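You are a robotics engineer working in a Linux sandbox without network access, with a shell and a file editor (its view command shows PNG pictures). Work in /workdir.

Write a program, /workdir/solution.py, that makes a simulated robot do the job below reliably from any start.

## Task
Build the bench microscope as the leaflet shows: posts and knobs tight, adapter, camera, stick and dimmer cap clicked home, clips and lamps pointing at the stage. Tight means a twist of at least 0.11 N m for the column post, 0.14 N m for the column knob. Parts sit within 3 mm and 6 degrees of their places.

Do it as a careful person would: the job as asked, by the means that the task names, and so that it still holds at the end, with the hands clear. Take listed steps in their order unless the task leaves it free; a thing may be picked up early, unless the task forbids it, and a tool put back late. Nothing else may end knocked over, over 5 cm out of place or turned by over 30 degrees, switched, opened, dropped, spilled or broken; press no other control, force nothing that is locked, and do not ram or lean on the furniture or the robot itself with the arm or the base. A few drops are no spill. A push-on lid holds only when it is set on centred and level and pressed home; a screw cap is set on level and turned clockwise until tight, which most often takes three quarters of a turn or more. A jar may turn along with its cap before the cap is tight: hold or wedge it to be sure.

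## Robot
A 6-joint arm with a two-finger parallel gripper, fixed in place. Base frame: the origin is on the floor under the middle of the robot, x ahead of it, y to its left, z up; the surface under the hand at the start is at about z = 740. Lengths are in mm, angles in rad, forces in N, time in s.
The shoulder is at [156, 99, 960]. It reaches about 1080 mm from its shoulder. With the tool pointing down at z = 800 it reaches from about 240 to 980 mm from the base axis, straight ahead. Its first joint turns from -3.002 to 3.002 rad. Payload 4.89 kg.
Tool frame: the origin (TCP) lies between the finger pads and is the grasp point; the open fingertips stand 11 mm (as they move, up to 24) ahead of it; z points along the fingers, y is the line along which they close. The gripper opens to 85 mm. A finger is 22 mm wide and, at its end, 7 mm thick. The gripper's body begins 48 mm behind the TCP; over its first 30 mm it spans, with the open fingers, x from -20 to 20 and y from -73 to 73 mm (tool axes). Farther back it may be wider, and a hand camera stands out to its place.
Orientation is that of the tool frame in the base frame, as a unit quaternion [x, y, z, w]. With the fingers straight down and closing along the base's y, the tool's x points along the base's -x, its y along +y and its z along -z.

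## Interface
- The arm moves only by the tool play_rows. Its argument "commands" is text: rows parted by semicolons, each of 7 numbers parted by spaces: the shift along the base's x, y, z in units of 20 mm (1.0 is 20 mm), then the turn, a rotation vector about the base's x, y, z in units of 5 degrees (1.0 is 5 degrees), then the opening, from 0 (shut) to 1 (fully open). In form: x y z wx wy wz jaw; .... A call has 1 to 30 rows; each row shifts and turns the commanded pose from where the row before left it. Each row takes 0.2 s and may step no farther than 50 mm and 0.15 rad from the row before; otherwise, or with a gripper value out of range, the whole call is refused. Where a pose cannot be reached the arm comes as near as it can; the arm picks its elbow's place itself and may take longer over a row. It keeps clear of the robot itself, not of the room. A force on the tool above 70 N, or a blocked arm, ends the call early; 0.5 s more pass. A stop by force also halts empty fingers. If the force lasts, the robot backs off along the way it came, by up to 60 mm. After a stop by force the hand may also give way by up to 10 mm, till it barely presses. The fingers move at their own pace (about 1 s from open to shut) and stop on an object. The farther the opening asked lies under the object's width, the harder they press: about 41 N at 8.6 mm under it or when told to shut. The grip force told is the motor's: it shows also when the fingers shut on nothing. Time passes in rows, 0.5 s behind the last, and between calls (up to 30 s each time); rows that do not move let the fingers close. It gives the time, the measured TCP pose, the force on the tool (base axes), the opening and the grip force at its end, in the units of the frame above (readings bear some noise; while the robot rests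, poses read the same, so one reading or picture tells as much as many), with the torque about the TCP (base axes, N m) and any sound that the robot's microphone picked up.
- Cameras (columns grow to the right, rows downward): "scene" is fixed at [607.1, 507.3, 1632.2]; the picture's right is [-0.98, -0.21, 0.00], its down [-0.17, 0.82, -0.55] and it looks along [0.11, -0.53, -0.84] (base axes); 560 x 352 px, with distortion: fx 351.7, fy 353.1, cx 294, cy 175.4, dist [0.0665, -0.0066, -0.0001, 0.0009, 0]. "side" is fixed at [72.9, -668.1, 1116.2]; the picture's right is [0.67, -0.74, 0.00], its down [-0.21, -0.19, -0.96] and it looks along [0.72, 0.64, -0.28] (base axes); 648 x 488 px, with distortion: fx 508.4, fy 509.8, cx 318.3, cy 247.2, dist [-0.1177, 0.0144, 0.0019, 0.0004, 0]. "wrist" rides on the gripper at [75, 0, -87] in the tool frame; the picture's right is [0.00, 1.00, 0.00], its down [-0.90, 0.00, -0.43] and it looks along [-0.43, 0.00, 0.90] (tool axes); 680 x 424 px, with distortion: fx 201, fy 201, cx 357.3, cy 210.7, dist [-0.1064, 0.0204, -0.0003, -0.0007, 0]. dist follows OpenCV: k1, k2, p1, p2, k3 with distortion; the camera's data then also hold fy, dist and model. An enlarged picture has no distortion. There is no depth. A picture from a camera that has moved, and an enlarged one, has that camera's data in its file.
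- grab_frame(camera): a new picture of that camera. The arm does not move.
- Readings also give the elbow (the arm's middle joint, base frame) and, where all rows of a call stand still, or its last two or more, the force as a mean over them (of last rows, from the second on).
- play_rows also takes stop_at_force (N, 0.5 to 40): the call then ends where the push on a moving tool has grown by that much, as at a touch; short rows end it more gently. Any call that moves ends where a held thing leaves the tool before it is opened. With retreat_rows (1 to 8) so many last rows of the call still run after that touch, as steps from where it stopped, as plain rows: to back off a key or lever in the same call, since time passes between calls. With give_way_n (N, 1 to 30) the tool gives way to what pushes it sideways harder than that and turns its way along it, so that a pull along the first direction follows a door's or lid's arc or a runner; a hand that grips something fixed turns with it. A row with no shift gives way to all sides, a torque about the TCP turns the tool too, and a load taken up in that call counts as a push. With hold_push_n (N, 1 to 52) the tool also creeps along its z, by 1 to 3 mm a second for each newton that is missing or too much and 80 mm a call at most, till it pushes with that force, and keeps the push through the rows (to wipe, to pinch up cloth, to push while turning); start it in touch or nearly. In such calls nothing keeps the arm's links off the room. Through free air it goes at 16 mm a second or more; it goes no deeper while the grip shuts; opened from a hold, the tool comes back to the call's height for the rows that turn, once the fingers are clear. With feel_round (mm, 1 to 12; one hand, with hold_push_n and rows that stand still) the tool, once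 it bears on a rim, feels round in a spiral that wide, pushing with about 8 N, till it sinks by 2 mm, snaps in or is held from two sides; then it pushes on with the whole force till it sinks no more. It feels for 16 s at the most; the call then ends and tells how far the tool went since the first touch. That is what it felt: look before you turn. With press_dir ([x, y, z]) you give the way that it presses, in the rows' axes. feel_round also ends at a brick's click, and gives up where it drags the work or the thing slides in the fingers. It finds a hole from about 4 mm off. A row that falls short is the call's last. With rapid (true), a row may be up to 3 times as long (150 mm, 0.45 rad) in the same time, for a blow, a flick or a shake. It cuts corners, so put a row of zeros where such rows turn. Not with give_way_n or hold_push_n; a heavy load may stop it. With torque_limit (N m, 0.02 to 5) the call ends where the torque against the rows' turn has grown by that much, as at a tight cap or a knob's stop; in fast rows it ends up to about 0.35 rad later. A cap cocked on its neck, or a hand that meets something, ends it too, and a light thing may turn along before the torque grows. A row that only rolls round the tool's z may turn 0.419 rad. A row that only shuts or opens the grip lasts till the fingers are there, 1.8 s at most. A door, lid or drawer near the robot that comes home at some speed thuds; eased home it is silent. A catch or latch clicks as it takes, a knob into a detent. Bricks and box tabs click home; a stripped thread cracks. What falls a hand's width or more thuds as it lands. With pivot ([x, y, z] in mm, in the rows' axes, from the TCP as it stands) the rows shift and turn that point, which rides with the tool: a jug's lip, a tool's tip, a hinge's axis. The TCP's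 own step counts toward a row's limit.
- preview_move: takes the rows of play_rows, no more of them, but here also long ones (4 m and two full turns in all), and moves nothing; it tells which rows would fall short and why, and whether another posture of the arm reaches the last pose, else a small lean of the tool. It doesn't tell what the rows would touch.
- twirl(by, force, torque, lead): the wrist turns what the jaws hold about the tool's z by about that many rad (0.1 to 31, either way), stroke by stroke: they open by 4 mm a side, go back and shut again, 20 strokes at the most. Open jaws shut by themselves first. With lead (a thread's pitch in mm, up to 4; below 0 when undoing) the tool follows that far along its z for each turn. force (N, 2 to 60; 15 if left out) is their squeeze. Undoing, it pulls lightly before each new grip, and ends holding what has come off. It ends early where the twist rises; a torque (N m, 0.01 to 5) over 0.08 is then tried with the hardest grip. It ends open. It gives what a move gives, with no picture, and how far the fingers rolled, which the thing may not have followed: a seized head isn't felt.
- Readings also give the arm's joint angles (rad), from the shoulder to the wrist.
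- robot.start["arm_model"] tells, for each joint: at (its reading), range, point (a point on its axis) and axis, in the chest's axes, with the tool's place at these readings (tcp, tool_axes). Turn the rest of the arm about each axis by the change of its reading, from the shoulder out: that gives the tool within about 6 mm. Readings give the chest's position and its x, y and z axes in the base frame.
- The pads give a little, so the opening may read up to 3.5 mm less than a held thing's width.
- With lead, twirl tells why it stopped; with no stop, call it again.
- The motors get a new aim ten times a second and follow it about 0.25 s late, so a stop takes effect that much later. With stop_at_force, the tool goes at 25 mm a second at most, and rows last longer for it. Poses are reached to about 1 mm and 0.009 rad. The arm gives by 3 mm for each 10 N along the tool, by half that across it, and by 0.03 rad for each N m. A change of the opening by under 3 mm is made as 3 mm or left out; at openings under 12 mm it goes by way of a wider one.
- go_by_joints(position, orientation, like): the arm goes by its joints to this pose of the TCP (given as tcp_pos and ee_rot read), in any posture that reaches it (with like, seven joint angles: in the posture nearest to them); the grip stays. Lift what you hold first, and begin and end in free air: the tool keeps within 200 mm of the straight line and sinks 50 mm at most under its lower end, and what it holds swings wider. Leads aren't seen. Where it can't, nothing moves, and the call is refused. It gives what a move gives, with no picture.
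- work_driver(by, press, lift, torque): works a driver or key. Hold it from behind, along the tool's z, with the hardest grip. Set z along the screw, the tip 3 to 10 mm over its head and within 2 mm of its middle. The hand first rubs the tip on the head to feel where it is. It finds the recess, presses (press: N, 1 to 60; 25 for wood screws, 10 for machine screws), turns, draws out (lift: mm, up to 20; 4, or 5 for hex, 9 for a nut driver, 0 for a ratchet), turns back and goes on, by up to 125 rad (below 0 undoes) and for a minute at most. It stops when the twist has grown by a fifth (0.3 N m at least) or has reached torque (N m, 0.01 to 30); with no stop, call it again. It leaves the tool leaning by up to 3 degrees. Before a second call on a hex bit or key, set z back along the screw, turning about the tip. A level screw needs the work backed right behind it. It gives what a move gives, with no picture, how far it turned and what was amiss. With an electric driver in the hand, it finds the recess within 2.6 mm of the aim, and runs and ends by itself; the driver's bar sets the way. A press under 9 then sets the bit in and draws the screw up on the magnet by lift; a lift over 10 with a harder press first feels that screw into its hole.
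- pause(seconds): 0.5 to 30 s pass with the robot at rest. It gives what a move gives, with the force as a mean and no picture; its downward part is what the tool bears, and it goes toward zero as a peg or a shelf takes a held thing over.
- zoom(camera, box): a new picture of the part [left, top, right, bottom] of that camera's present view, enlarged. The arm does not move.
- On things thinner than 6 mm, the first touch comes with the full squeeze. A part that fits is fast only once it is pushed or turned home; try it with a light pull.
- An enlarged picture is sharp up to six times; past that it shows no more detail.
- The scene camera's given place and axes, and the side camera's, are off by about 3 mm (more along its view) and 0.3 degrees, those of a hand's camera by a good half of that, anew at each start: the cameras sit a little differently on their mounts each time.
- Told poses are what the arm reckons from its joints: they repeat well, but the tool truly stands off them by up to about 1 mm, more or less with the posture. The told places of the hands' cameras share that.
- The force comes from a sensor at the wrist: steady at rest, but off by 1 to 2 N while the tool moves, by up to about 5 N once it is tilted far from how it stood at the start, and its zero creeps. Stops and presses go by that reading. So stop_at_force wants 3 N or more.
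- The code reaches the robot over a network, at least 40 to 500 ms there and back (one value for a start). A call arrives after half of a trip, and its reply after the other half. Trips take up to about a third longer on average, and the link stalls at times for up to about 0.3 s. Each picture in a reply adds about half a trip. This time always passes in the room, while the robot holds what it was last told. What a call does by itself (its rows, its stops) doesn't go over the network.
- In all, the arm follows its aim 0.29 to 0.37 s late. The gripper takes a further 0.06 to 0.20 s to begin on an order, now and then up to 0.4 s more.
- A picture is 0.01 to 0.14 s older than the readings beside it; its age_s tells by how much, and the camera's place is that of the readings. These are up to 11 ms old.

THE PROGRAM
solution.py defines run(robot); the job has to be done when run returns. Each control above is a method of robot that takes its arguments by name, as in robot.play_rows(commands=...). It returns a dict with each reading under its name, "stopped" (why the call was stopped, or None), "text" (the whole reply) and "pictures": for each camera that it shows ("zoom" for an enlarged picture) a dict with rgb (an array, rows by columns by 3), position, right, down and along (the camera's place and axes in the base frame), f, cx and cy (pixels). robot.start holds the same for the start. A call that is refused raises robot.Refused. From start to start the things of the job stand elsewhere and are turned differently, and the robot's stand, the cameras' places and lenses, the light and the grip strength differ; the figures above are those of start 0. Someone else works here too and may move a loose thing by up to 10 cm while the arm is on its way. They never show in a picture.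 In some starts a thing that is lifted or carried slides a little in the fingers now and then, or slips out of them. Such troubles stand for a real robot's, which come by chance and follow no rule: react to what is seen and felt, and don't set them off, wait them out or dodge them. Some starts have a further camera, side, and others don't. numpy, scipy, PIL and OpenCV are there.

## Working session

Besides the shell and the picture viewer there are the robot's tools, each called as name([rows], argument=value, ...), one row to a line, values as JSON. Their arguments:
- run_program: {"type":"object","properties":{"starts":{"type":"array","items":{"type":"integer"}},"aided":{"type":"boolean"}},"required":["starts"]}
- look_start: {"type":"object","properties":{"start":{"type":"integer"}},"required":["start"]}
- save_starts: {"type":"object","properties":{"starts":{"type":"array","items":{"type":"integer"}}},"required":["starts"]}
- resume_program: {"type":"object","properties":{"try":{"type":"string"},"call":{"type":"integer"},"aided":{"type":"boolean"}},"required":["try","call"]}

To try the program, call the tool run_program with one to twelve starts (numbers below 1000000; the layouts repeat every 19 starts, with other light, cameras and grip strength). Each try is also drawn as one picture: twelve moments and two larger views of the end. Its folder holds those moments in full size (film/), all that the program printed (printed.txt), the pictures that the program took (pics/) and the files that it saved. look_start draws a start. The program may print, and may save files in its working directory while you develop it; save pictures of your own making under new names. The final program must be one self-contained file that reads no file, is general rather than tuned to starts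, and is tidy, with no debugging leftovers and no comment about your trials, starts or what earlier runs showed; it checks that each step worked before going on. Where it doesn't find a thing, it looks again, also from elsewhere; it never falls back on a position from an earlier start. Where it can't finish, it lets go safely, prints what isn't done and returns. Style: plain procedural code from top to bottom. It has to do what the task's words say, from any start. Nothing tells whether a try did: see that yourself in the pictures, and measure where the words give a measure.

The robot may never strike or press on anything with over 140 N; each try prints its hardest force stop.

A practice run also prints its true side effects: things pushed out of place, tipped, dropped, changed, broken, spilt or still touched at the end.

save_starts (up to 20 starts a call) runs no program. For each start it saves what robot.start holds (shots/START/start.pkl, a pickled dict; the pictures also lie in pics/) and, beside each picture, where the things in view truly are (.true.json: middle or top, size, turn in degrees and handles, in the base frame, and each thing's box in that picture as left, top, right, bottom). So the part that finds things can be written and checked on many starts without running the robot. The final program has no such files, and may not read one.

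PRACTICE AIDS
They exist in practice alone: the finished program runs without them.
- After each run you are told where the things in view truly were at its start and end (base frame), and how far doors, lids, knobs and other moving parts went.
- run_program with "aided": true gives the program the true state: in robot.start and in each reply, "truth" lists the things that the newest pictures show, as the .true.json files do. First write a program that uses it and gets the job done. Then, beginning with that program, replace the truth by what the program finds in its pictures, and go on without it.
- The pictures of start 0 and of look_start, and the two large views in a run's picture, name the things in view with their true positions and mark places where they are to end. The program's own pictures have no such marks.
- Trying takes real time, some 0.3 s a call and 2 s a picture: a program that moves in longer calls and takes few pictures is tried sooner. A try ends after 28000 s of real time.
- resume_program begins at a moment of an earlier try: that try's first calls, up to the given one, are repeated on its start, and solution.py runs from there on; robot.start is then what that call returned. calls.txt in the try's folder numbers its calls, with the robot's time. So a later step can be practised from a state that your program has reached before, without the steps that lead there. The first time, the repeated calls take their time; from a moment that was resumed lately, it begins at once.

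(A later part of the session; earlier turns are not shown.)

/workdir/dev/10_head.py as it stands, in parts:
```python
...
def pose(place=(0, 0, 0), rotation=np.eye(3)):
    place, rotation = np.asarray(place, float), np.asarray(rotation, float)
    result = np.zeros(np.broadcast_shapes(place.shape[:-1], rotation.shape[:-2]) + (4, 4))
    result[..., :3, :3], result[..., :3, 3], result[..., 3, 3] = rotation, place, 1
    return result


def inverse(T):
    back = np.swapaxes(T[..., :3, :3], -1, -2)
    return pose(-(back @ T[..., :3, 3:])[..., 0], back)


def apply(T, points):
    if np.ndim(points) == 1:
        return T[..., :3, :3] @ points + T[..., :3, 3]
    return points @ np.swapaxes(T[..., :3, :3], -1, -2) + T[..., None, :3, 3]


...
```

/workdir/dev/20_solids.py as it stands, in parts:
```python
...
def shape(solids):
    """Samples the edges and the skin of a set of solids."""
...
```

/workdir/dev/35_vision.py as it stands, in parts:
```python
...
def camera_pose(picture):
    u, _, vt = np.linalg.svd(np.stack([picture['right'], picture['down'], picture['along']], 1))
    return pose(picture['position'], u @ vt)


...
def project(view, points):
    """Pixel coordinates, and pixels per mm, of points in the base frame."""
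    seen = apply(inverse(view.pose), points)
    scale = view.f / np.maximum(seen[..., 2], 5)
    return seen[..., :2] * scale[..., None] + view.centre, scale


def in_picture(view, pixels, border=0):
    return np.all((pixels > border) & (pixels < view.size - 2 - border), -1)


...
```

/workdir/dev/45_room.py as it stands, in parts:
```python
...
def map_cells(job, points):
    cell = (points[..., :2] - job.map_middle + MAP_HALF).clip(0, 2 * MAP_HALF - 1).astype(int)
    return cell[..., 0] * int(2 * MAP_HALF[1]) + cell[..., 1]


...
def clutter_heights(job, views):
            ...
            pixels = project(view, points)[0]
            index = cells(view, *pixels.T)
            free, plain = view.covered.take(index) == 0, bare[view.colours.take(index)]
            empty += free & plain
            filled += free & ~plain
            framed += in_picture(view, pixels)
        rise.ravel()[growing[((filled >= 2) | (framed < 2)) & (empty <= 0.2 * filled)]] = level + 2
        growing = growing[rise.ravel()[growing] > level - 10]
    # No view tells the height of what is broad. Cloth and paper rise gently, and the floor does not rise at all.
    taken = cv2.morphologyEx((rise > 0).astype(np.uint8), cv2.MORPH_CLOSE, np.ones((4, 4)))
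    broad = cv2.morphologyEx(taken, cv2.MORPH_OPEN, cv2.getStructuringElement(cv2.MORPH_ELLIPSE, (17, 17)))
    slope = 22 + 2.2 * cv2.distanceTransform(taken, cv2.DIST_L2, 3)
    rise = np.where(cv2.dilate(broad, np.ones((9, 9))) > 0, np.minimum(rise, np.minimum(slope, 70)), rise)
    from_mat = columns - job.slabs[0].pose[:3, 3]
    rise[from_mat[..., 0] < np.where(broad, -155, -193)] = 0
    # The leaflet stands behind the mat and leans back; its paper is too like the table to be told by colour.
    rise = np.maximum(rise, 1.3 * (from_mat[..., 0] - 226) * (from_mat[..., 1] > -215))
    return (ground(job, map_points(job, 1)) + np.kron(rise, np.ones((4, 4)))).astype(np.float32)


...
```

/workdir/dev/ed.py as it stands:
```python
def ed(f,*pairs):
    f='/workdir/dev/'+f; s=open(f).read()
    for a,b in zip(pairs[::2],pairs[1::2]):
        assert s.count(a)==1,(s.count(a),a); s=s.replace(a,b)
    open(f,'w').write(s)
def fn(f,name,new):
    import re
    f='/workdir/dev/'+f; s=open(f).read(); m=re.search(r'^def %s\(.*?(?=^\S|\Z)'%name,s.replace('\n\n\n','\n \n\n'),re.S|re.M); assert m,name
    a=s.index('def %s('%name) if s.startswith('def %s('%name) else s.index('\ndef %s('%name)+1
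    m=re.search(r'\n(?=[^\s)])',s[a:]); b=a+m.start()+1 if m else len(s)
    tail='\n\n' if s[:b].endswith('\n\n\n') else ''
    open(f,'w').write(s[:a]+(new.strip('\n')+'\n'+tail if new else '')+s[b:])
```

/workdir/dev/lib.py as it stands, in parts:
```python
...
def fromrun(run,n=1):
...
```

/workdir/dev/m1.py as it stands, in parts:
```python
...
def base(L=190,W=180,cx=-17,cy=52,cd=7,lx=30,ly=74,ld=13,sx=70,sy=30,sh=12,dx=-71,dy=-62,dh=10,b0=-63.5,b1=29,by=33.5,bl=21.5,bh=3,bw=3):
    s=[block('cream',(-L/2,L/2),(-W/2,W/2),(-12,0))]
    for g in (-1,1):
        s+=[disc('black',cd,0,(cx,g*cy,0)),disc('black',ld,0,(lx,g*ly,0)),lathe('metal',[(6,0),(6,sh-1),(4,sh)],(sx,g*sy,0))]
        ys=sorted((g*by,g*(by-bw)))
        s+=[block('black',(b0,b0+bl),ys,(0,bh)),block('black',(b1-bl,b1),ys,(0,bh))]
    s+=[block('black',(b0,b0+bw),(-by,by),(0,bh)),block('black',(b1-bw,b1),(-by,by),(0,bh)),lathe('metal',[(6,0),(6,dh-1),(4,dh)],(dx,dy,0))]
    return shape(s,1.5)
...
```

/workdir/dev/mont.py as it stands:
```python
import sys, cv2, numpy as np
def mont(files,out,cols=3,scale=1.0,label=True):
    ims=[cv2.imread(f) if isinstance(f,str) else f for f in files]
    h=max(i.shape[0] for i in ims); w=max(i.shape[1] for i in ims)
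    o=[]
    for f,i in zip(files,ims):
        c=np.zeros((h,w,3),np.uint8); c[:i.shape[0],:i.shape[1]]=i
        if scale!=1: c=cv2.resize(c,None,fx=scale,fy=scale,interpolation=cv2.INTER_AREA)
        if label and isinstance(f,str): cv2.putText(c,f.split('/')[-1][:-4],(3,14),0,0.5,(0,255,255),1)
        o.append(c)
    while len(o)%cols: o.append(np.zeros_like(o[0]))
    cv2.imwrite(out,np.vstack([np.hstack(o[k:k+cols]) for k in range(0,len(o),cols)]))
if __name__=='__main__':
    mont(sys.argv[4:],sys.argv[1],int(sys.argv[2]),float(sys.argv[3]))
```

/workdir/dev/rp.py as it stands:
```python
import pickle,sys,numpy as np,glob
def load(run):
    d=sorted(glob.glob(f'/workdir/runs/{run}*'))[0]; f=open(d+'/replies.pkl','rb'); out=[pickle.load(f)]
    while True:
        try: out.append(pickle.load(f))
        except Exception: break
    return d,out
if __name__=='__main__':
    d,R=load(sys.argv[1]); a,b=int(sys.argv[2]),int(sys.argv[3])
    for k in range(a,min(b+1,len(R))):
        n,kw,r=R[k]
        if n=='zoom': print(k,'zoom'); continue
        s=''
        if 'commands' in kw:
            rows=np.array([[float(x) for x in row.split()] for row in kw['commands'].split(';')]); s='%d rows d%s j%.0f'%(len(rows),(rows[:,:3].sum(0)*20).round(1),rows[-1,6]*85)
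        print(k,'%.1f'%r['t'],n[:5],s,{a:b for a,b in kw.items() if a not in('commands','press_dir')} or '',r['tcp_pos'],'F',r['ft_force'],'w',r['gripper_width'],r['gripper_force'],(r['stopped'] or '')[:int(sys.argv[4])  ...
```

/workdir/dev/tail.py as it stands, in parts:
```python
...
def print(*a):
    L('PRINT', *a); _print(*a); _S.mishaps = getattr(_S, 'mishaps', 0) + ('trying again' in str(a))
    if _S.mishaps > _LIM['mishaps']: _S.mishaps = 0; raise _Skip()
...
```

View /tmp/a.png

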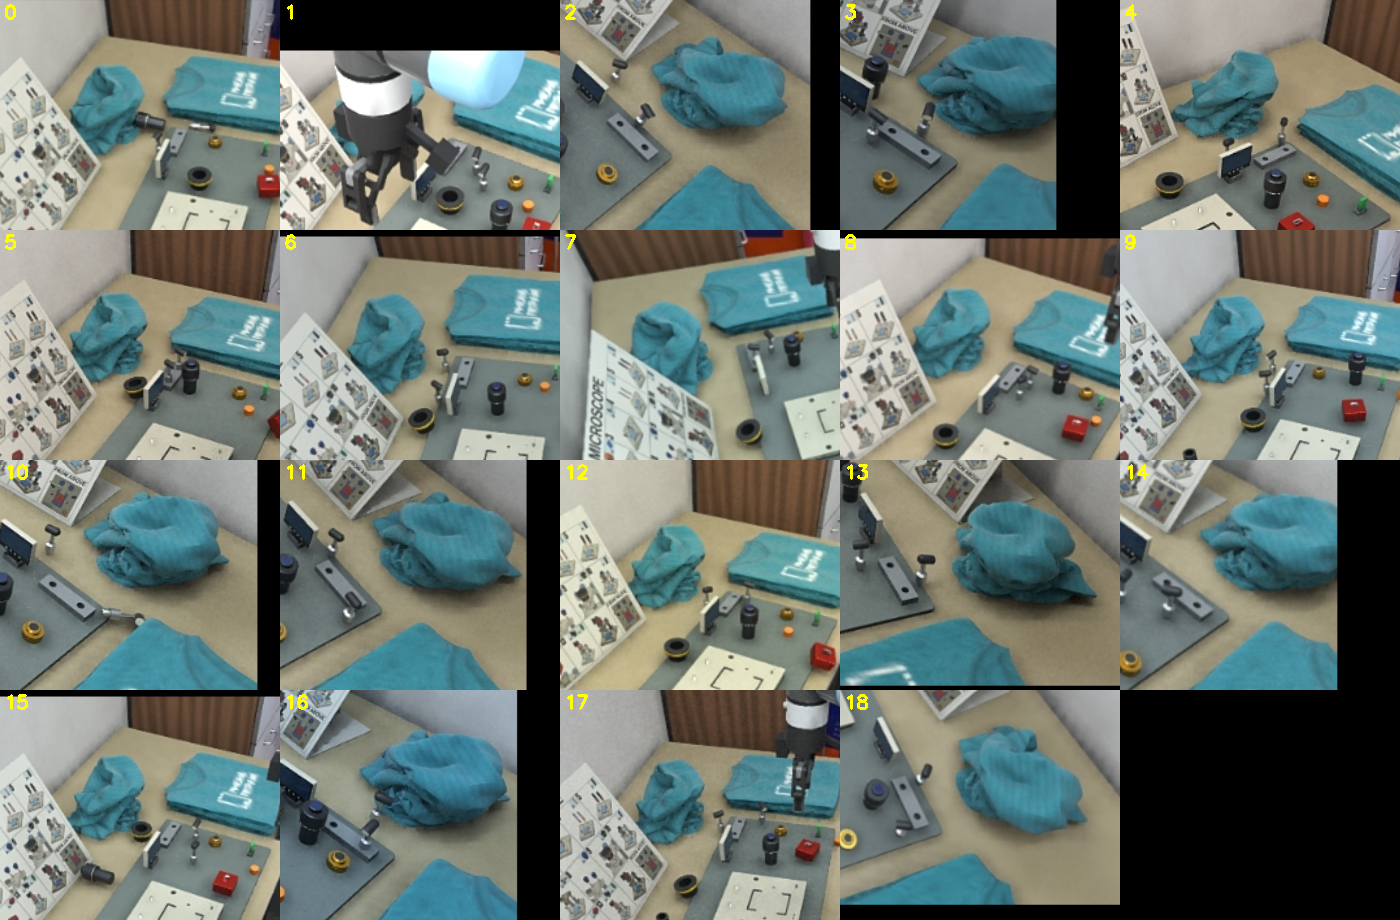

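```bash
cd /workdir/dev; export OMP_NUM_THREADS=1 OPENBLAS_NUM_THREADS=1; cat > e.py <<'E'
from lib import *
import rp
def teal(im):
    im=im.astype(float)+8; return (im[...,1]/im[...,0]>1.28)&(im[...,2]/im[...,0]>1.35)
def hull(runs):
    G=np.stack(np.meshgrid(np.arange(200,481,10.),np.arange(-480,-159,10.),np.arange(2,220,4.),indexing='ij'),-1); P=G.reshape(-1,3); out=np.zeros(len(P)); n=0
    for run in runs:
        job=fromrun(run); W=P+job.base.pose[:3,3]*(1,1,0)+job.table*Z
        for name in ('scene','side'):
            cam=job.R[0]['pictures'].get(name)
            if cam is None: continue
            K=np.array([[cam['f'],0,cam['cx']],[0,cam['fy'],cam['cy']],[0,0,1]]); C=apply(inverse(camera_pose(cam)),W)
            uv=cv2.projectPoints(C,np.zeros(3),np.zeros(3),K,np.array(cam['dist'],float))[0].reshape(-1,2).round().astype(int); h,w=cam['rgb'].shape[:2]
            ok=(uv[:,0]>=0)&(uv[:,0]<w)&(uv[:,1]>=0)&(uv[:,1]<h); im=cam['rgb']; m=cv2.dilate((teal(im)|(im.max(2)<70)).astype(np.uint8),np.ones((3,3)))
            out[ok]+=m[uv[ok,1],uv[ok,0]]==0; n+=1
        for v in job.views:
            uv=project(v,W)[0].round().astype(int); ok=in_picture(v,uv,2); m=cv2.dilate((teal(v.image)|(v.image.max(2)<60)).astype(np.uint8),np.ones((5,5)))
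            out[ok]+=0.5*(m[uv[ok,1],uv[ok,0]]==0)
    H=np.where(out.reshape(G.shape[:3])<1.6,G[...,2],0).max(2); return G[:,:,0,:2],H,n,job
for L in (16,0):
    runs=[d.split('/')[-1] for d in sorted(glob.glob('/workdir/runs/0[123]*_start*')) if int(d.split('start')[1])%19==L and os.path.exists(d+'/stock1.pkl') and int(d.split('/')[-1][:3]) in (19,20,21,22,23,35)]
    XY,H,n,job=hull(runs); print(L,runs,n)
    F=job.floor.ravel()[map_cells(job,XY+job.base.pose[:2,3])]-job.table
    for i in range(0,len(H)-6,2): print('%3d'%XY[i,0,0],' '.join('%3d'%h for h in H[i,2:-2:2]),'|',' '.join('%3d'%h for h in F[i,2:-2:2]))
E
python e.py
```

```text
16 ['020_start54', '022_start73', '035_start92'] 6
200  34  26  26   0   0   0   0   0   0  70   0   0   0   0   0 |  36  30   0   0   0   0   0   0   0   0   0   0   0   0   0
220  18   0   0   0   0 186 190   0  58  58 134   0   0   0   0 |  27   0   0   0   0   0   0   0   0   0   0   0   0   0   0
240   0   0   0   0   0   0 114 150 170 158 138  82   0   0   0 |   0   0   0   0   0   0   0  22  24  22   0   0   0   2   2
260   0   0   0   0 114 130 186 170 170 162 138 102   0   0   0 |   0   0   0   0   0   0  22  29  34  32  27   0   0  28  28
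280   0 170 174 106 130 150 178 174 170 158 142 106  62   0   0 |   0   0   0   0   0  24  32  37  44  42  32   0   0  54  54
300 134  90   0 138 158 170 166 166 162 150 142 110  62  22   0 |   0   0   0   0  24  30  39  47  52  47  37  32  30  80  80
320  94 154 158 126 150 158 162 162 154 146 134 110  74  26   0 |   0   0   0  24  31  39  45  46  62  52  47  43  40 106 106
340 134 218 218 118 138 150 158 154 150 142 122 106  78  18   0 |   0   0   0  28  39  46  18  60  67  62  58  51  41 132 132
360 218 182 126  98 130 142 150 142 142 138 118  98  78  30   0 |  24  24  24  29  39  50   0  69  70  70  62  51  41 158 158
380 126 118 218 218 118 130 126 126 122 114  94  98  50   0   0 |  34  34  34  37  44  54  65  70  70  70  64  54  43 184 184
400 218 218 114  38 102 110 110  98  94  82  86  42   0   0   0 |  45  45  45  48  52  59  70  70  70  70  69  58  48 210 210
420  94  98 106  30  66  82  78  66  62  70  26   0   0   0   0 |  53  53  53  56  61  65  70  70  70  70  70  62  55 231 231
0 ['019_start38', '020_start57', '022_start76', '035_start95'] 8
200  30  26  30   0   0   0   0   0   0   0   0   0   0   0   0 |  36  28   0   0   0   0   0   0   0   0   0   0   0   0   0
220  22   0   0   0   0   0  42  38  74 130   0   0   0   0   0 |  28   0   0   0   0   0   0   0   0   0   0   0   0   0   0
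240   0   0   0   0   0   0 114 150 150 134 122 106   0   0   0 |   0   0   0   0   0   0   0   0  22  22   0   0   0   2   2
260   0   0   0   0 106 138 158 162 154 138 122 106  70   0   0 |   0   0   0   0   0   0   0   0  30  32  27   0   0  28  28
280   0   0   0 110 138 154 166 162 158 146 126 106 102   0   0 |   0   0   0   0   0  25  22  22  31  40  30   0   0  54  54
300   0   0   0 134 150 162 162 158 154 142 130 122 106  22   0 |   0   0   0   0  25  33  32  32  37  44  34  30  29  80  80
320   0   0  42 130 150 158 162 158 154 150 130 118 110  98  98 |   0   0   0  26  33  40  43  43  47  49  44  41  39 106 106
340   0   0  58 126 138 150 154 154 150 142 142 134 106  90  78 |   0   0  24  33  41  48  53  53  58  59  55  51  41 132 132
360   0   0  54  90 122 142 150 146 138 134 126 130  94  78   0 |   0   0  26  36  47  56  63  64  68  70  62  51  41 158 158
380   0   0  42  70  74 126 130 130 130 122 118 110  94   0   0 |  22  22  26  36  47  57  68  70  70  70  62  52  41 184 184
400   0   0  34  50  62  98 110 102  98  90  86  90   0   0   0 |  32  32  34  41  51  62  70  70  70  70  67  57  46 210 210
420   0   0   0  34  38  46  82  70  66  62   0   0   0   0   0 |  41  41  42  47  55  66  70  70  70  70  70  60  51 231 231
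```

```bash
cd /workdir/dev; export OMP_NUM_THREADS=1 OPENBLAS_NUM_THREADS=1; cat t5.py | head -30; python - <<'E'
from ed import *
ed('45_room.py', """    # No view tells the height of what is broad. Cloth and paper rise gently, and the floor does not rise at all.
""", """    # No view tells the height of what is broad. Beside the mat it is flat, and before the mat it is the floor.
""", """    slope = 22 + 2.2 * cv2.distanceTransform(taken, cv2.DIST_L2, 3)
    rise = np.where(cv2.dilate(broad, np.ones((9, 9))) > 0, np.minimum(rise, np.minimum(slope, 70)), rise)
    from_mat = columns - job.slabs[0].pose[:3, 3]
    rise[from_mat[..., 0] < np.where(broad, -155, -193)] = 0
    # The leaflet stands behind the mat and leans back; its paper is too like the table to be told by colour.
    rise = np.maximum(rise, 1.3 * (from_mat[..., 0] - 226) * (from_mat[..., 1] > -215))
""", """    inward = 4 * cv2.distanceTransform(taken, cv2.DIST_L2, 3) * (cv2.dilate(broad, np.ones((9, 9))) > 0)
    rise = np.where(inward > 0, np.minimum(rise, np.minimum(22 + 0.55 * inward, 70)), rise)
    ahead, left, _ = np.moveaxis(columns - job.slabs[0].pose[:3, 3], -1, 0)
    rise[ahead < np.where(broad, -155, -193)] = 0
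    # Behind the mat leans the leaflet, too like the table to be told by colour; next to it cloth is heaped steeply.
    rise = np.maximum(rise, np.where(left > -215, 1.3 * (ahead - 226), np.minimum(3.5 * inward, 165) * (ahead > 205)))
""")
E
```

```text
from lib import *
RUNS={0:'017_start0',1:'013_start1',2:'017_start2',3:'017_start3',4:'013_start4',5:'017_start5',6:'017_start6',7:'017_start7',8:'017_start8',9:'017_start9',10:'017_start10'}
for _i in range(11,19):
    for _d in sorted(glob.glob('/workdir/runs/018_start%d'%(_i+19))): RUNS[_i]=_d.split('/')[-1]
def compare(job,i):
    line=[]; old=pickle.load(open('/workdir/dev/cal.pkl','rb'))[i][0]; D=job.base.pose@inverse(old)
    for g in gt(i)[1:]:
        g.pose=D@g.pose
        c=[t for t in job.things if t.kind is g.kind]
        if not c: line.append(g.kind.name+' none'); continue
        t=min(c,key=lambda t:np.linalg.norm(middle_of(t)-middle_of(g))); d=np.linalg.norm(middle_of(t)-middle_of(g)); a=angle_between(t.pose[:3,2],g.pose[:3,2])
        if g.kind.reversible: a=min(a,180-a)
        if d>5 or a>20: line.append('%s %.0f %.0f b%.2f @%s'%(g.kind.name,d,a,t.belief,(middle_of(g)-job.base.pose[:3,3]).round()))
    return line
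if __name__=='__main__':
  for i in map(int,sys.argv[1:]):
    job=fromrun(RUNS[i]); t0=time.time(); take_stock(job); line=compare(job,i)
    print(i,'%.0fs'%(time.time()-t0),'min %.2f'%min(t.belief for t in job.things[1:] if t.kind.name!='stand'),len(job.things),'; '.join(line),flush=True)
    pickle.dump(([(t.kind.name,t.pose,getattr(t,'belief',1)) for t in job.things],job.floor.astype(np.float16),[t.pose for t in job.slabs]),open(f'/workdir/data/{i}/found2.pkl','wb'))
def loaded(i):
    if i not in RUNS:
        job=layout(i); f=pickle.load(open(f'/workdir/data/{i}/found.pkl','rb')); job.things=[job.base]+[Record(kind=KINDS[n],pose=T,belief=0.5) for n,T in f[0][1:]]; job.floor=f[1]; job.gt=gt(i)[1:]; job.steps=leaflet(KINDS); job.width=85; return job
    job=fromrun(RUNS[i]); f=pickle.load(open(f'/workdir/data/{i}/found2.pkl','rb'))
    job.things=[job.base]+[Record(kind=KINDS[n],pose=T,belief=b) for n,T,b in f[0][1:]]; job.floor=f[1].astype(np.float32)
    old=pickle.load(open('/workdir/dev/cal.pkl','rb'))[i][0]; D=job.base.pose@inverse(old); job.gt=gt(i)[1:]
    for g in job.gt: g.pose=D@g.pose
    return job
def spot(job,p,r=45,n=4,half=130,things=None):
    c=job.base.pose[:3,3]+p; vs=[v for v in job.views if in_picture(v,project(v,c)[0],10)]
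    vs=sorted(vs,key=lambda v:np.linalg.norm(project(v,c)[0]-v.centre))[:n]
```

```bash
cd /workdir/dev; cat 45_room.py; ls; cat t5.py; cat t4.py
```

```text
# ---------------------------------------------------------------- the room that the hand needs

# The hand always comes and goes straight down and up, so maps of heights (1 mm cells) tell where it fits.
MAP_HALF = vec(420, 620)
MARGINS, MARGIN_COSTS = (1, 3, 7, 14), vec(1.5, 0.6, 0.25)
LINK_SKIN = 62 * directions(120)[60:]


def map_cells(job, points):
    cell = (points[..., :2] - job.map_middle + MAP_HALF).clip(0, 2 * MAP_HALF - 1).astype(int)
    return cell[..., 0] * int(2 * MAP_HALF[1]) + cell[..., 1]


def map_points(job, spacing):
    """The middles of the map's cells, if these were some mm wide."""
    points = grid(vec(*job.map_middle, 0), *(MAP_HALF - spacing / 2), spacing)
    return points.reshape(*(2 * MAP_HALF / spacing).astype(int), 3)


def heap(job, heights, points):
    np.maximum.at(heights.reshape(-1), map_cells(job, points), points[:, 2])


def room(job, but=None):
    """For each cell of the map, the height of what is within each margin of it; one thing may be left out."""
    things = [thing for thing in job.things if thing is not but]
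    key = [thing.pose.tobytes() for thing in things]
    if job.room is None or job.room.key != key or job.room.floor is not job.floor:
        heights, layers = job.floor.copy(), []
        heap(job, heights, np.vstack([np.zeros((0, 3))] + [apply(thing.pose, thing.kind.points) for thing in things]))
        for margin in range(1, MARGINS[-1] + 1):
            heights = cv2.dilate(heights, cv2.getStructuringElement(cv2.MORPH_RECT if margin % 2 else cv2.MORPH_CROSS, (3, 3)))
            if margin in MARGINS:
                layers.append(heights.ravel())
        job.room = Record(key=key, floor=job.floor, layers=np.stack(layers, 1))
    return job.room.layers


def clutter_heights(job, views):
    """Heights of all that is not a known part: ground, and what no view shows to be empty above it."""
    for view in views:
        prepare(view, job.things)
        view.covered = cv2.dilate(view.covered, np.ones((3, 3), np.uint8))
    bare = job.colours[[STUFFS.index('mat'), STUFFS.index('table')]].max(0) > 0.2
    columns = map_points(job, 4)
    rise = np.zeros(columns.shape[:2], np.float32)
    columns[..., 2] = ground(job, columns)
    growing = np.flatnonzero(np.ones(rise.shape))
    for level in range(4, 200, 4):
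        points = columns.reshape(-1, 3)[growing] + level * Z
        empty, filled, framed = np.zeros((3, len(points)))
        for view in views:
            pixels = project(view, points)[0]
            index = cells(view, *pixels.T)
            free, plain = view.covered.take(index) == 0, bare[view.colours.take(index)]
            empty += free & plain
            filled += free & ~plain
            framed += in_picture(view, pixels)
        rise.ravel()[growing[((filled >= 2) | (framed < 2)) & (empty <= 0.2 * filled)]] = level + 2
        growing = growing[rise.ravel()[growing] > level - 10]
    # No view tells the height of what is broad. Beside the mat it is flat, and before the mat it is the floor.
    taken = cv2.morphologyEx((rise > 0).astype(np.uint8), cv2.MORPH_CLOSE, np.ones((4, 4)))
    broad = cv2.morphologyEx(taken, cv2.MORPH_OPEN, cv2.getStructuringElement(cv2.MORPH_ELLIPSE, (17, 17)))
    inward = 4 * cv2.distanceTransform(taken, cv2.DIST_L2, 3) * (cv2.dilate(broad, np.ones((9, 9))) > 0)
    rise = np.where(inward > 0, np.minimum(rise, np.minimum(22 + 0.55 * inward, 70)), rise)
    ahead, left, _ = np.moveaxis(columns - job.slabs[0].pose[:3, 3], -1, 0)
    rise[ahead < np.where(broad, -155, -193)] = 0
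    # Behind the mat leans the leaflet, too like the table to be told by colour; next to it cloth is heaped steeply.
    rise = np.maximum(rise, np.where(left > -215, 1.3 * (ahead - 226), np.minimum(3.5 * inward, 165) * (ahead > 205)))
    return (ground(job, map_points(job, 1)) + np.kron(rise, np.ones((4, 4)))).astype(np.float32)


@functools.lru_cache(64)
def hand_points(width, sparse=False):
    """Points all over the hand at an opening; the farther from the fingertips, the more room they claim."""
    random, points = np.random.default_rng(0), []
    for body in gripper(width):
        spacing, extra = (2, 0) if body.middle[2] > -22 else (4, 2) if body.middle[2] > -80 else (9, 6)
        rows = [body.corners] + [edge_samples(body, spacing * (4 if sparse else 1), random)[:, :3]]
        rows += [] if sparse else [skin_samples(body, 2 * spacing, random)[:, :3]]
        points.append(np.vstack(rows) + extra * unit(np.vstack(rows) - body.middle))
    return np.vstack(points)


def link_points(job, tools):
    """Points on the undersides of the forearm and the wrist joints."""
    elbow, *wrist = arm_points(job.arm, joints_for(job.arm, tools)[0])[:4]
    middles = np.stack([*wrist, 0.75 * wrist[0] + 0.25 * elbow, (wrist[1] + wrist[2]) / 2], -2)
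    return (middles[..., None, :] + LINK_SKIN).reshape(*tools.shape[:-2], -1, 3)


def headroom(job, layers, points):
    """How far sets of points are above the map, at each margin."""
    return np.min(points[..., 2:] - layers[map_cells(job, points)], -2)


def crowding(job, layers, points):
    """What it costs that sets of points come near to things; infinite if they would touch."""
    gaps = headroom(job, layers, points)
    cost = 2 / np.maximum(gaps[..., 0], 0.8) + (gaps[..., 1:] < 0.8) @ MARGIN_COSTS
    return np.where(gaps[..., 0] > 0.8, cost, np.inf)


def free_spots(job, layers, count, radius):
    """Places on mat or base plate that are far from everything and easy to reach: rows of x, y, z and a cost."""
    points = map_points(job, 4)
    points[..., 2] = ground(job, points)
    level = (np.abs(layers[map_cells(job, points), 1] - points[..., 2]) < 1) & (points[..., 2] > job.table)
    spare = 4 * cv2.distanceTransform(level.astype(np.uint8), cv2.DIST_L2, 3) - radius
    costs = 8 / np.maximum(spare + 6, 1) + np.maximum(-spare, 0) + np.abs(np.linalg.norm(points[..., :2], axis=-1) - 660) / 600
    costs[~level] = np.inf
    spots = []
    while len(spots) < count and (not spots or costs.min() < spots[0][3] + 2):
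        spots.append(np.r_[points.reshape(-1, 3)[costs.argmin()], costs.min()])
        costs[np.linalg.norm(points - spots[-1][:3], axis=-1) < 45] = np.inf
    return np.array(spots) - (0, 0, 0, spots[0][3])


10_head.py
20_solids.py
30_parts.py
35_vision.py
36_search.py
40_arm.py
45_room.py
50_move.py
55_look.py
60_grasp.py
70_work.py
bak
build.sh
cal.pkl
cal0.pkl
cs.pkl
cs.py
cs2.py
cu.py
dimfit.py
dims.py
drops.py
e.py
e0.py
e1.py
ed.py
exp.py
geo.py
gt.py
lg.sh
lib.py
limits.txt
m1.py
m2.py
m3.py
m4.py
mont.py
old_solids.py
ortho.py
prof.py
pv.py
resume.txt
rp.py
sinks.py
sm.sh
t1.py
t2.py
t3.py
t4.py
t5.py
t6.py
t7.py
tail.py
tops.py
tri.py
x0.py
x1.py
from lib import *
RUNS={0:'017_start0',1:'013_start1',2:'017_start2',3:'017_start3',4:'013_start4',5:'017_start5',6:'017_start6',7:'017_start7',8:'017_start8',9:'017_start9',10:'017_start10'}
for _i in range(11,19):
    for _d in sorted(glob.glob('/workdir/runs/018_start%d'%(_i+19))): RUNS[_i]=_d.split('/')[-1]
def compare(job,i):
    line=[]; old=pickle.load(open('/workdir/dev/cal.pkl','rb'))[i][0]; D=job.base.pose@inverse(old)
    for g in gt(i)[1:]:
        g.pose=D@g.pose
        c=[t for t in job.things if t.kind is g.kind]
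        if not c: line.append(g.kind.name+' none'); continue
        t=min(c,key=lambda t:np.linalg.norm(middle_of(t)-middle_of(g))); d=np.linalg.norm(middle_of(t)-middle_of(g)); a=angle_between(t.pose[:3,2],g.pose[:3,2])
        if g.kind.reversible: a=min(a,180-a)
        if d>5 or a>20: line.append('%s %.0f %.0f b%.2f @%s'%(g.kind.name,d,a,t.belief,(middle_of(g)-job.base.pose[:3,3]).round()))
    return line
if __name__=='__main__':
  for i in map(int,sys.argv[1:]):
    job=fromrun(RUNS[i]); t0=time.time(); take_stock(job); line=compare(job,i)
    print(i,'%.0fs'%(time.time()-t0),'min %.2f'%min(t.belief for t in job.things[1:] if t.kind.name!='stand'),len(job.things),'; '.join(line),flush=True)
    pickle.dump(([(t.kind.name,t.pose,getattr(t,'belief',1)) for t in job.things],job.floor.astype(np.float16),[t.pose for t in job.slabs]),open(f'/workdir/data/{i}/found2.pkl','wb'))
def loaded(i):
    if i not in RUNS:
        job=layout(i); f=pickle.load(open(f'/workdir/data/{i}/found.pkl','rb')); job.things=[job.base]+[Record(kind=KINDS[n],pose=T,belief=0.5) for n,T in f[0][1:]]; job.floor=f[1]; job.gt=gt(i)[1:]; job.steps=leaflet(KINDS); job.width=85; return job
    job=fromrun(RUNS[i]); f=pickle.load(open(f'/workdir/data/{i}/found2.pkl','rb'))
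    job.things=[job.base]+[Record(kind=KINDS[n],pose=T,belief=b) for n,T,b in f[0][1:]]; job.floor=f[1].astype(np.float32)
    old=pickle.load(open('/workdir/dev/cal.pkl','rb'))[i][0]; D=job.base.pose@inverse(old); job.gt=gt(i)[1:]
    for g in job.gt: g.pose=D@g.pose
    return job
def spot(job,p,r=45,n=4,half=130,things=None):
    c=job.base.pose[:3,3]+p; vs=[v for v in job.views if in_picture(v,project(v,c)[0],10)]
    vs=sorted(vs,key=lambda v:np.linalg.norm(project(v,c)[0]-v.centre))[:n]
    things=[t for t in (things or job.things[1:]) if np.linalg.norm(middle_of(t)-c)<r+60]
    ims=[draw(v,things,c,half,half/r/project(v,c)[1]) for v in vs]
    if ims: cv2.putText(ims[0],str(sum(in_picture(v,project(v,c)[0],10) for v in job.views)),(5,20),0,0.6,(0,255,255),2)
    return np.hstack(ims+[np.zeros((2*half,2*half,3),np.uint8)]*(n-len(ims)))
from t5 import *
def rel(job,T): return '(%.0f %.0f %.0f t%.0f y%.0f)' % (*(T[:3,3]-job.base.pose[:3,3]), angle_between(T[:3, 2], Z), heading(T[:3, 0]))
def desc(job,r): return r and 'c%.1f w%d l%d o%d/%d t%.0f/%.0f'%(r.cost, r.hold.grip.width, r.hold.lean, r.opening, r.release, angle_between((r.place @ r.grasp)[:3, 2], -Z), angle_between((r.target @ r.grasp)[:3, 2], -Z))
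V='-v' in sys.argv; C='-c' in sys.argv
def simulate(i,last=19):
    job=loaded(i); job.views=None
    if i not in RUNS:
        job.things=[job.base]+[g for g in job.gt if g.kind.grips and g.kind.name!='camera']+[t for t in job.things[1:] if not t.kind.grips or t.kind.name=='camera']; job.floor=ground(job,map_points(job,1)).astype(np.float32)
    t00=time.time(); out=[]; job.plans=[]
    for step in job.steps[:last]:
        job.step=step
        used=[s.part for s in job.steps if s.done]; c=[t for t in job.things if t.kind is step.kind and t not in used]
        if not c: out.append('no '+step.kind.name); continue
        thing=max(c,key=lambda t:getattr(t,'belief',0)); t0=time.time(); s=step.kind.name+' '+rel(job,thing.pose); odd=False; goal=goal_of(job,step)
        for k in range(4):
            plan=direct=plan_move(job,thing,choice_of(levelled(thing.kind,thing.pose)),goal_poses(job,step),step)
            if direct is None or direct.cost>FAIR_GRASP+2:
                odd=True; detour=plan_detour(job,step,thing); s+=' | [direct %s]'%(direct and '%.1f'%direct.cost)
                if direct is None or detour and max(detour.cost,detour.onward)<direct.cost-2: plan=detour
            if plan is None: s+=' NONE'; break
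            thing.pose=plan.target; job.plans.append((step,plan))
            if plan is direct:
                s+=' | '+desc(job,plan); odd|=plan.cost>13
                if abs(misfit(job,step,plan.target)[3])>3 or (plan.hold.lean and (step.twist or step.clicks)):
                    yaw=misfit(job,step,plan.target)[3]*step.swivels
                    p2=plan_move(job,thing,choice_of(plan.target),choice_of(pose(plan.target[:3,3],turn(Z,-yaw)@plan.target[:3,:3])),step,True); s+=' | adjust %.0f '%yaw+str(desc(job,p2)); odd|=p2 is None
                break
            s+=' park '+desc(job,plan)+rel(job,plan.target)
        thing.pose=goal; step.part=thing; step.done=True
        if V or odd: out.append(s+' %.0fs'%(time.time()-t0))
    print('L%d %.0fs'%(i,time.time()-t00),*out,sep='\n   ',flush=True); return job
if __name__=='__main__':
    for i in map(int,[a for a in sys.argv[1:] if a[0]!='-']): simulate(i,4 if C else 19)
```

```bash
cd /workdir/dev; cat lib.py
```

```text
import pickle,sys,time,glob,os
for _f in sorted(glob.glob('/workdir/dev/[0-9][0-9]_*.py')): exec(compile(open(_f).read(),_f,'exec'))
import mont; DBG=0
def show(T): return '%s tilt %.1f yaw %.1f'%(T[:3,3].round(1),angle_between(T[:3,2],Z),heading(T[:3,0]))
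KINDS=catalogue()
def mkjob():
    return Record(kinds=KINDS,mount_error=np.eye(4),random=np.random.default_rng(0),things=[],slabs=[],mirages=[],failures=[],step=None,steps=[],room=None,held=None,holders=None,arm=read_arm(pickle.load(open('/workdir/shots/0/start.pkl','rb'))),colours=np.ones((len(STUFFS),32768),np.float32))
def lv(job,path):
    c=pickle.load(open(path,'rb')); job.tool=pose(c['tcp'],c['R']); job.width=c['w']; v=view_of(job,c); v.name=path; return v
def draw(v,things,centre=None,half=150,scale=2,gamma=0.7):
    im=cv2.resize(v.image[:,:,::-1],None,fx=scale,fy=scale,interpolation=cv2.INTER_CUBIC); im=(255*(im/255.)**gamma).astype(np.uint8)
    for t in things:
        uv=(project(v,apply(t.pose,outline(t.kind,apply(inverse(t.pose),v.pose[:3,3]),500)[:,:3]))[0]+0.5)*scale-0.5
        for a in uv:
            if abs(a).max()<5000: cv2.circle(im,(int(a[0]*16),int(a[1]*16)),9,(255,0,255),-1,cv2.LINE_AA,4)
    if centre is not None:
        c=(project(v,centre)[0]*scale).clip(-500,3000).astype(int)
        im=cv2.copyMakeBorder(im,1000,3000,1000,3000,0)[c[1]+1000-half:c[1]+1000+half,c[0]+1000-half:c[0]+1000+half].copy()
    return im
NAMES={'small monitor':'monitor','mount adapter':'adapter'}
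def layout(i,which='lr'):
    job=mkjob(); job.base,job.mount_error=pickle.load(open('/workdir/dev/cal.pkl','rb'))[i]
    job.truth=pickle.load(open(f'/workdir/data/{i}/truth.pkl','rb'))[1]
    job.views=[lv(job,f'/workdir/data/{i}/{c}{k}.pkl') for k in range(8) for c in which]
    P=grid(job.base[:3,3]+vec(15,0,-18),140,330,8); P=P[np.abs(P[:,1]-job.base[1,3])>100]; px=[]
    for v in job.views:
        uv=project(v,P[in_sight(v,P,[])])[0].astype(int); px.append(v.image[uv[:,1],uv[:,0]])
    job.mat=np.median(np.vstack(px),0); job.colours=colour_table(job.mat); job.base=Record(kind=KINDS['base'],pose=job.base); job.things=[job.base]; job.slabs=[Record(kind=KINDS['mat'],pose=job.base.pose@pose((15,0,-18))),job.base]; job.table=job.base.pose[2,3]-26; job.map_middle=job.base.pose[:2,3]
    return job
def versus(job,f):
    ts=[t for t in job.truth if NAMES.get(t['name'],t['name'])==f.kind.name]
    if not ts: return None
    c=apply(f.pose,f.kind.middle); t=min(ts,key=lambda t:np.linalg.norm(c-t['centre']))
    tl=angle_between(f.pose[:3,2],Z)
    return np.linalg.norm(c-t['centre']),abs(tl-t['tilt']) if f.kind.name!='spacer tube' else min(abs(tl-t['tilt']),abs(180-tl-t['tilt']))
def gt(i): return [Record(kind=KINDS[n],pose=T) for n,T in pickle.load(open(f'/workdir/data/{i}/gt.pkl','rb'))]
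def crops(job,t,n=4,half=110,scale=1.6,things=None):
    c=apply(t.pose,t.kind.middle); vs=[v for v in job.views if in_picture(v,project(v,c)[0],10)]
    vs=sorted(vs,key=lambda v:-project(v,c)[1])[:n]
    ims=[draw(v,things or [t],c,half,half/t.kind.radius/project(v,c)[1]*0.8) for v in vs]
    return ims+[np.zeros((2*half,2*half,3),np.uint8)]*(n-len(ims))
import rp
def runview(job,d,R,k):
    r=R[k][2]; p=dict(r['pictures']['zoom']); p['rgb']=cv2.imread(sorted(glob.glob(d+'/pics/*_zoom.png'),key=lambda f:int(f.split('/')[-1].split('_')[0]))[sum(x[0]=='zoom' for x in R[1:k])])[:,:,::-1].copy()
    j=k
    while R[j][0]=='zoom': j-=1
    r=R[j][2]; job.tool=pose(r['tcp_pos'],Rotation.from_quat(r['ee_rot']).as_matrix()); job.width=r['gripper_width']; v=view_of(job,p); v.k=k; return v
def fromrun(run,n=1):
    d,R=rp.load(run); job=mkjob(); s=pickle.load(open(f'{d}/stock{n}.pkl','rb')); job.mount_error=s['mount']; job.d,job.R=d,R
    job.slabs=[Record(kind=KINDS['mat'],pose=s['slabs'][0]),Record(kind=KINDS['base'],pose=s['slabs'][1])]; job.base=job.slabs[1]
    job.table=job.base.pose[2,3]-26; job.map_middle=job.base.pose[:2,3]; job.floor=s['floor'].astype(np.float32); job.steps=leaflet(KINDS)
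    job.zooms=[k for k in range(1,len(R)) if R[k][0]=='zoom']
    job.views=[runview(job,d,R,k) for k in job.zooms[s['pics']-s.get('views',24):s['pics']]]
    job.found=[Record(kind=KINDS[a],pose=T,belief=b) for a,T,b in s['things'][1:] if a in KINDS]; job.things=[job.base]
    around = apply(job.base.pose, grid(-BASE_OVER_MAT * Z, 130, 300, 8))
    pixels = [view.image[tuple(project(view, around[in_sight(view, around, job.things)])[0].astype(int).T[::-1])] for view in job.views]
    if pixels: job.mat=np.median(np.vstack(pixels), 0); job.colours = colour_table(job.mat)
    else: job.colours=pickle.load(open(sorted(glob.glob(d+'/state*.pkl'))[0],'rb'))['colours'].astype(np.float32)
    job.lens=R[0]['pictures']['wrist']; job.mount=inverse(pose(R[0]['tcp_pos'],Rotation.from_quat(R[0]['ee_rot']).as_matrix()))@camera_pose(job.lens); job.width=85
    job.kit=refine(job, job.kinds['cleaning kit'], shifted(job.slabs[0].pose,-8*Z), job.views, [], (8, 5, 3, 2), vec(8, 8, 0.01, 0.01, 0.01, 1)); job.kit.belief=1
    job.rel=lambda T:'(%.1f %.1f %.1f t%.1f y%.0f)'%(*(T[:3,3]-job.base.pose[:3,3]),angle_between(T[:3,2],Z),heading(T[:3,0]))
    return job
def heightpic(job,h,things=()):
    im=cv2.applyColorMap(((h-job.table).clip(0,100)/100)**0.6*255*1.0 if 0 else (((h-job.table).clip(0,100)/100)**0.6*255).astype(np.uint8),cv2.COLORMAP_TURBO)
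    for t in things: im.reshape(-1,3)[map_cells(job,apply(t.pose,t.kind.points))]=255
    return im[::-1,::-1].copy()
def atstep(run,k):
    """job as at the beginning of step k, with helper job.pic(n)"""
    d,R=rp.load(run); job=mkjob(); s=pickle.load(open('%s/state%02d.pkl'%(d,k),'rb')); job.d,job.R=d,R
    job.things=[Record(kind=KINDS[n],pose=T,belief=b) for n,T,b in s['things']]; job.base=job.things[0]
    job.slabs=[Record(kind=KINDS['mat'],pose=s['slabs'][0]),job.base]; job.mount_error=s['mount']; job.floor=s['floor'].astype(np.float32); job.colours=s['colours'].astype(np.float32)
    job.table=job.base.pose[2,3]-26; job.map_middle=job.base.pose[:2,3]; job.steps=leaflet(KINDS); job.step=job.steps[k]
    job.kit=next((t for t in job.things if t.kind.name=='cleaning kit'),None); job.holders=s.get('holders',np.zeros((0,3)))
    for st,p in zip(job.steps,s['parts']):
        if p is not None: st.part,st.done,st.fast=job.things[p],True,True
    job.zooms=[j for j in range(1,len(R)) if R[j][0]=='zoom']; job.pic=lambda n: runview(job,d,R,job.zooms[n-1])
    job.lens=R[0]['pictures']['wrist']; job.mount=inverse(pose(R[0]['tcp_pos'],Rotation.from_quat(R[0]['ee_rot']).as_matrix()))@camera_pose(job.lens); job.width=85
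    job.rel=lambda T:'(%.1f %.1f %.1f t%.1f y%.0f)'%(*(T[:3,3]-job.base.pose[:3,3]),angle_between(T[:3,2],Z),heading(T[:3,0]))
    return job
```

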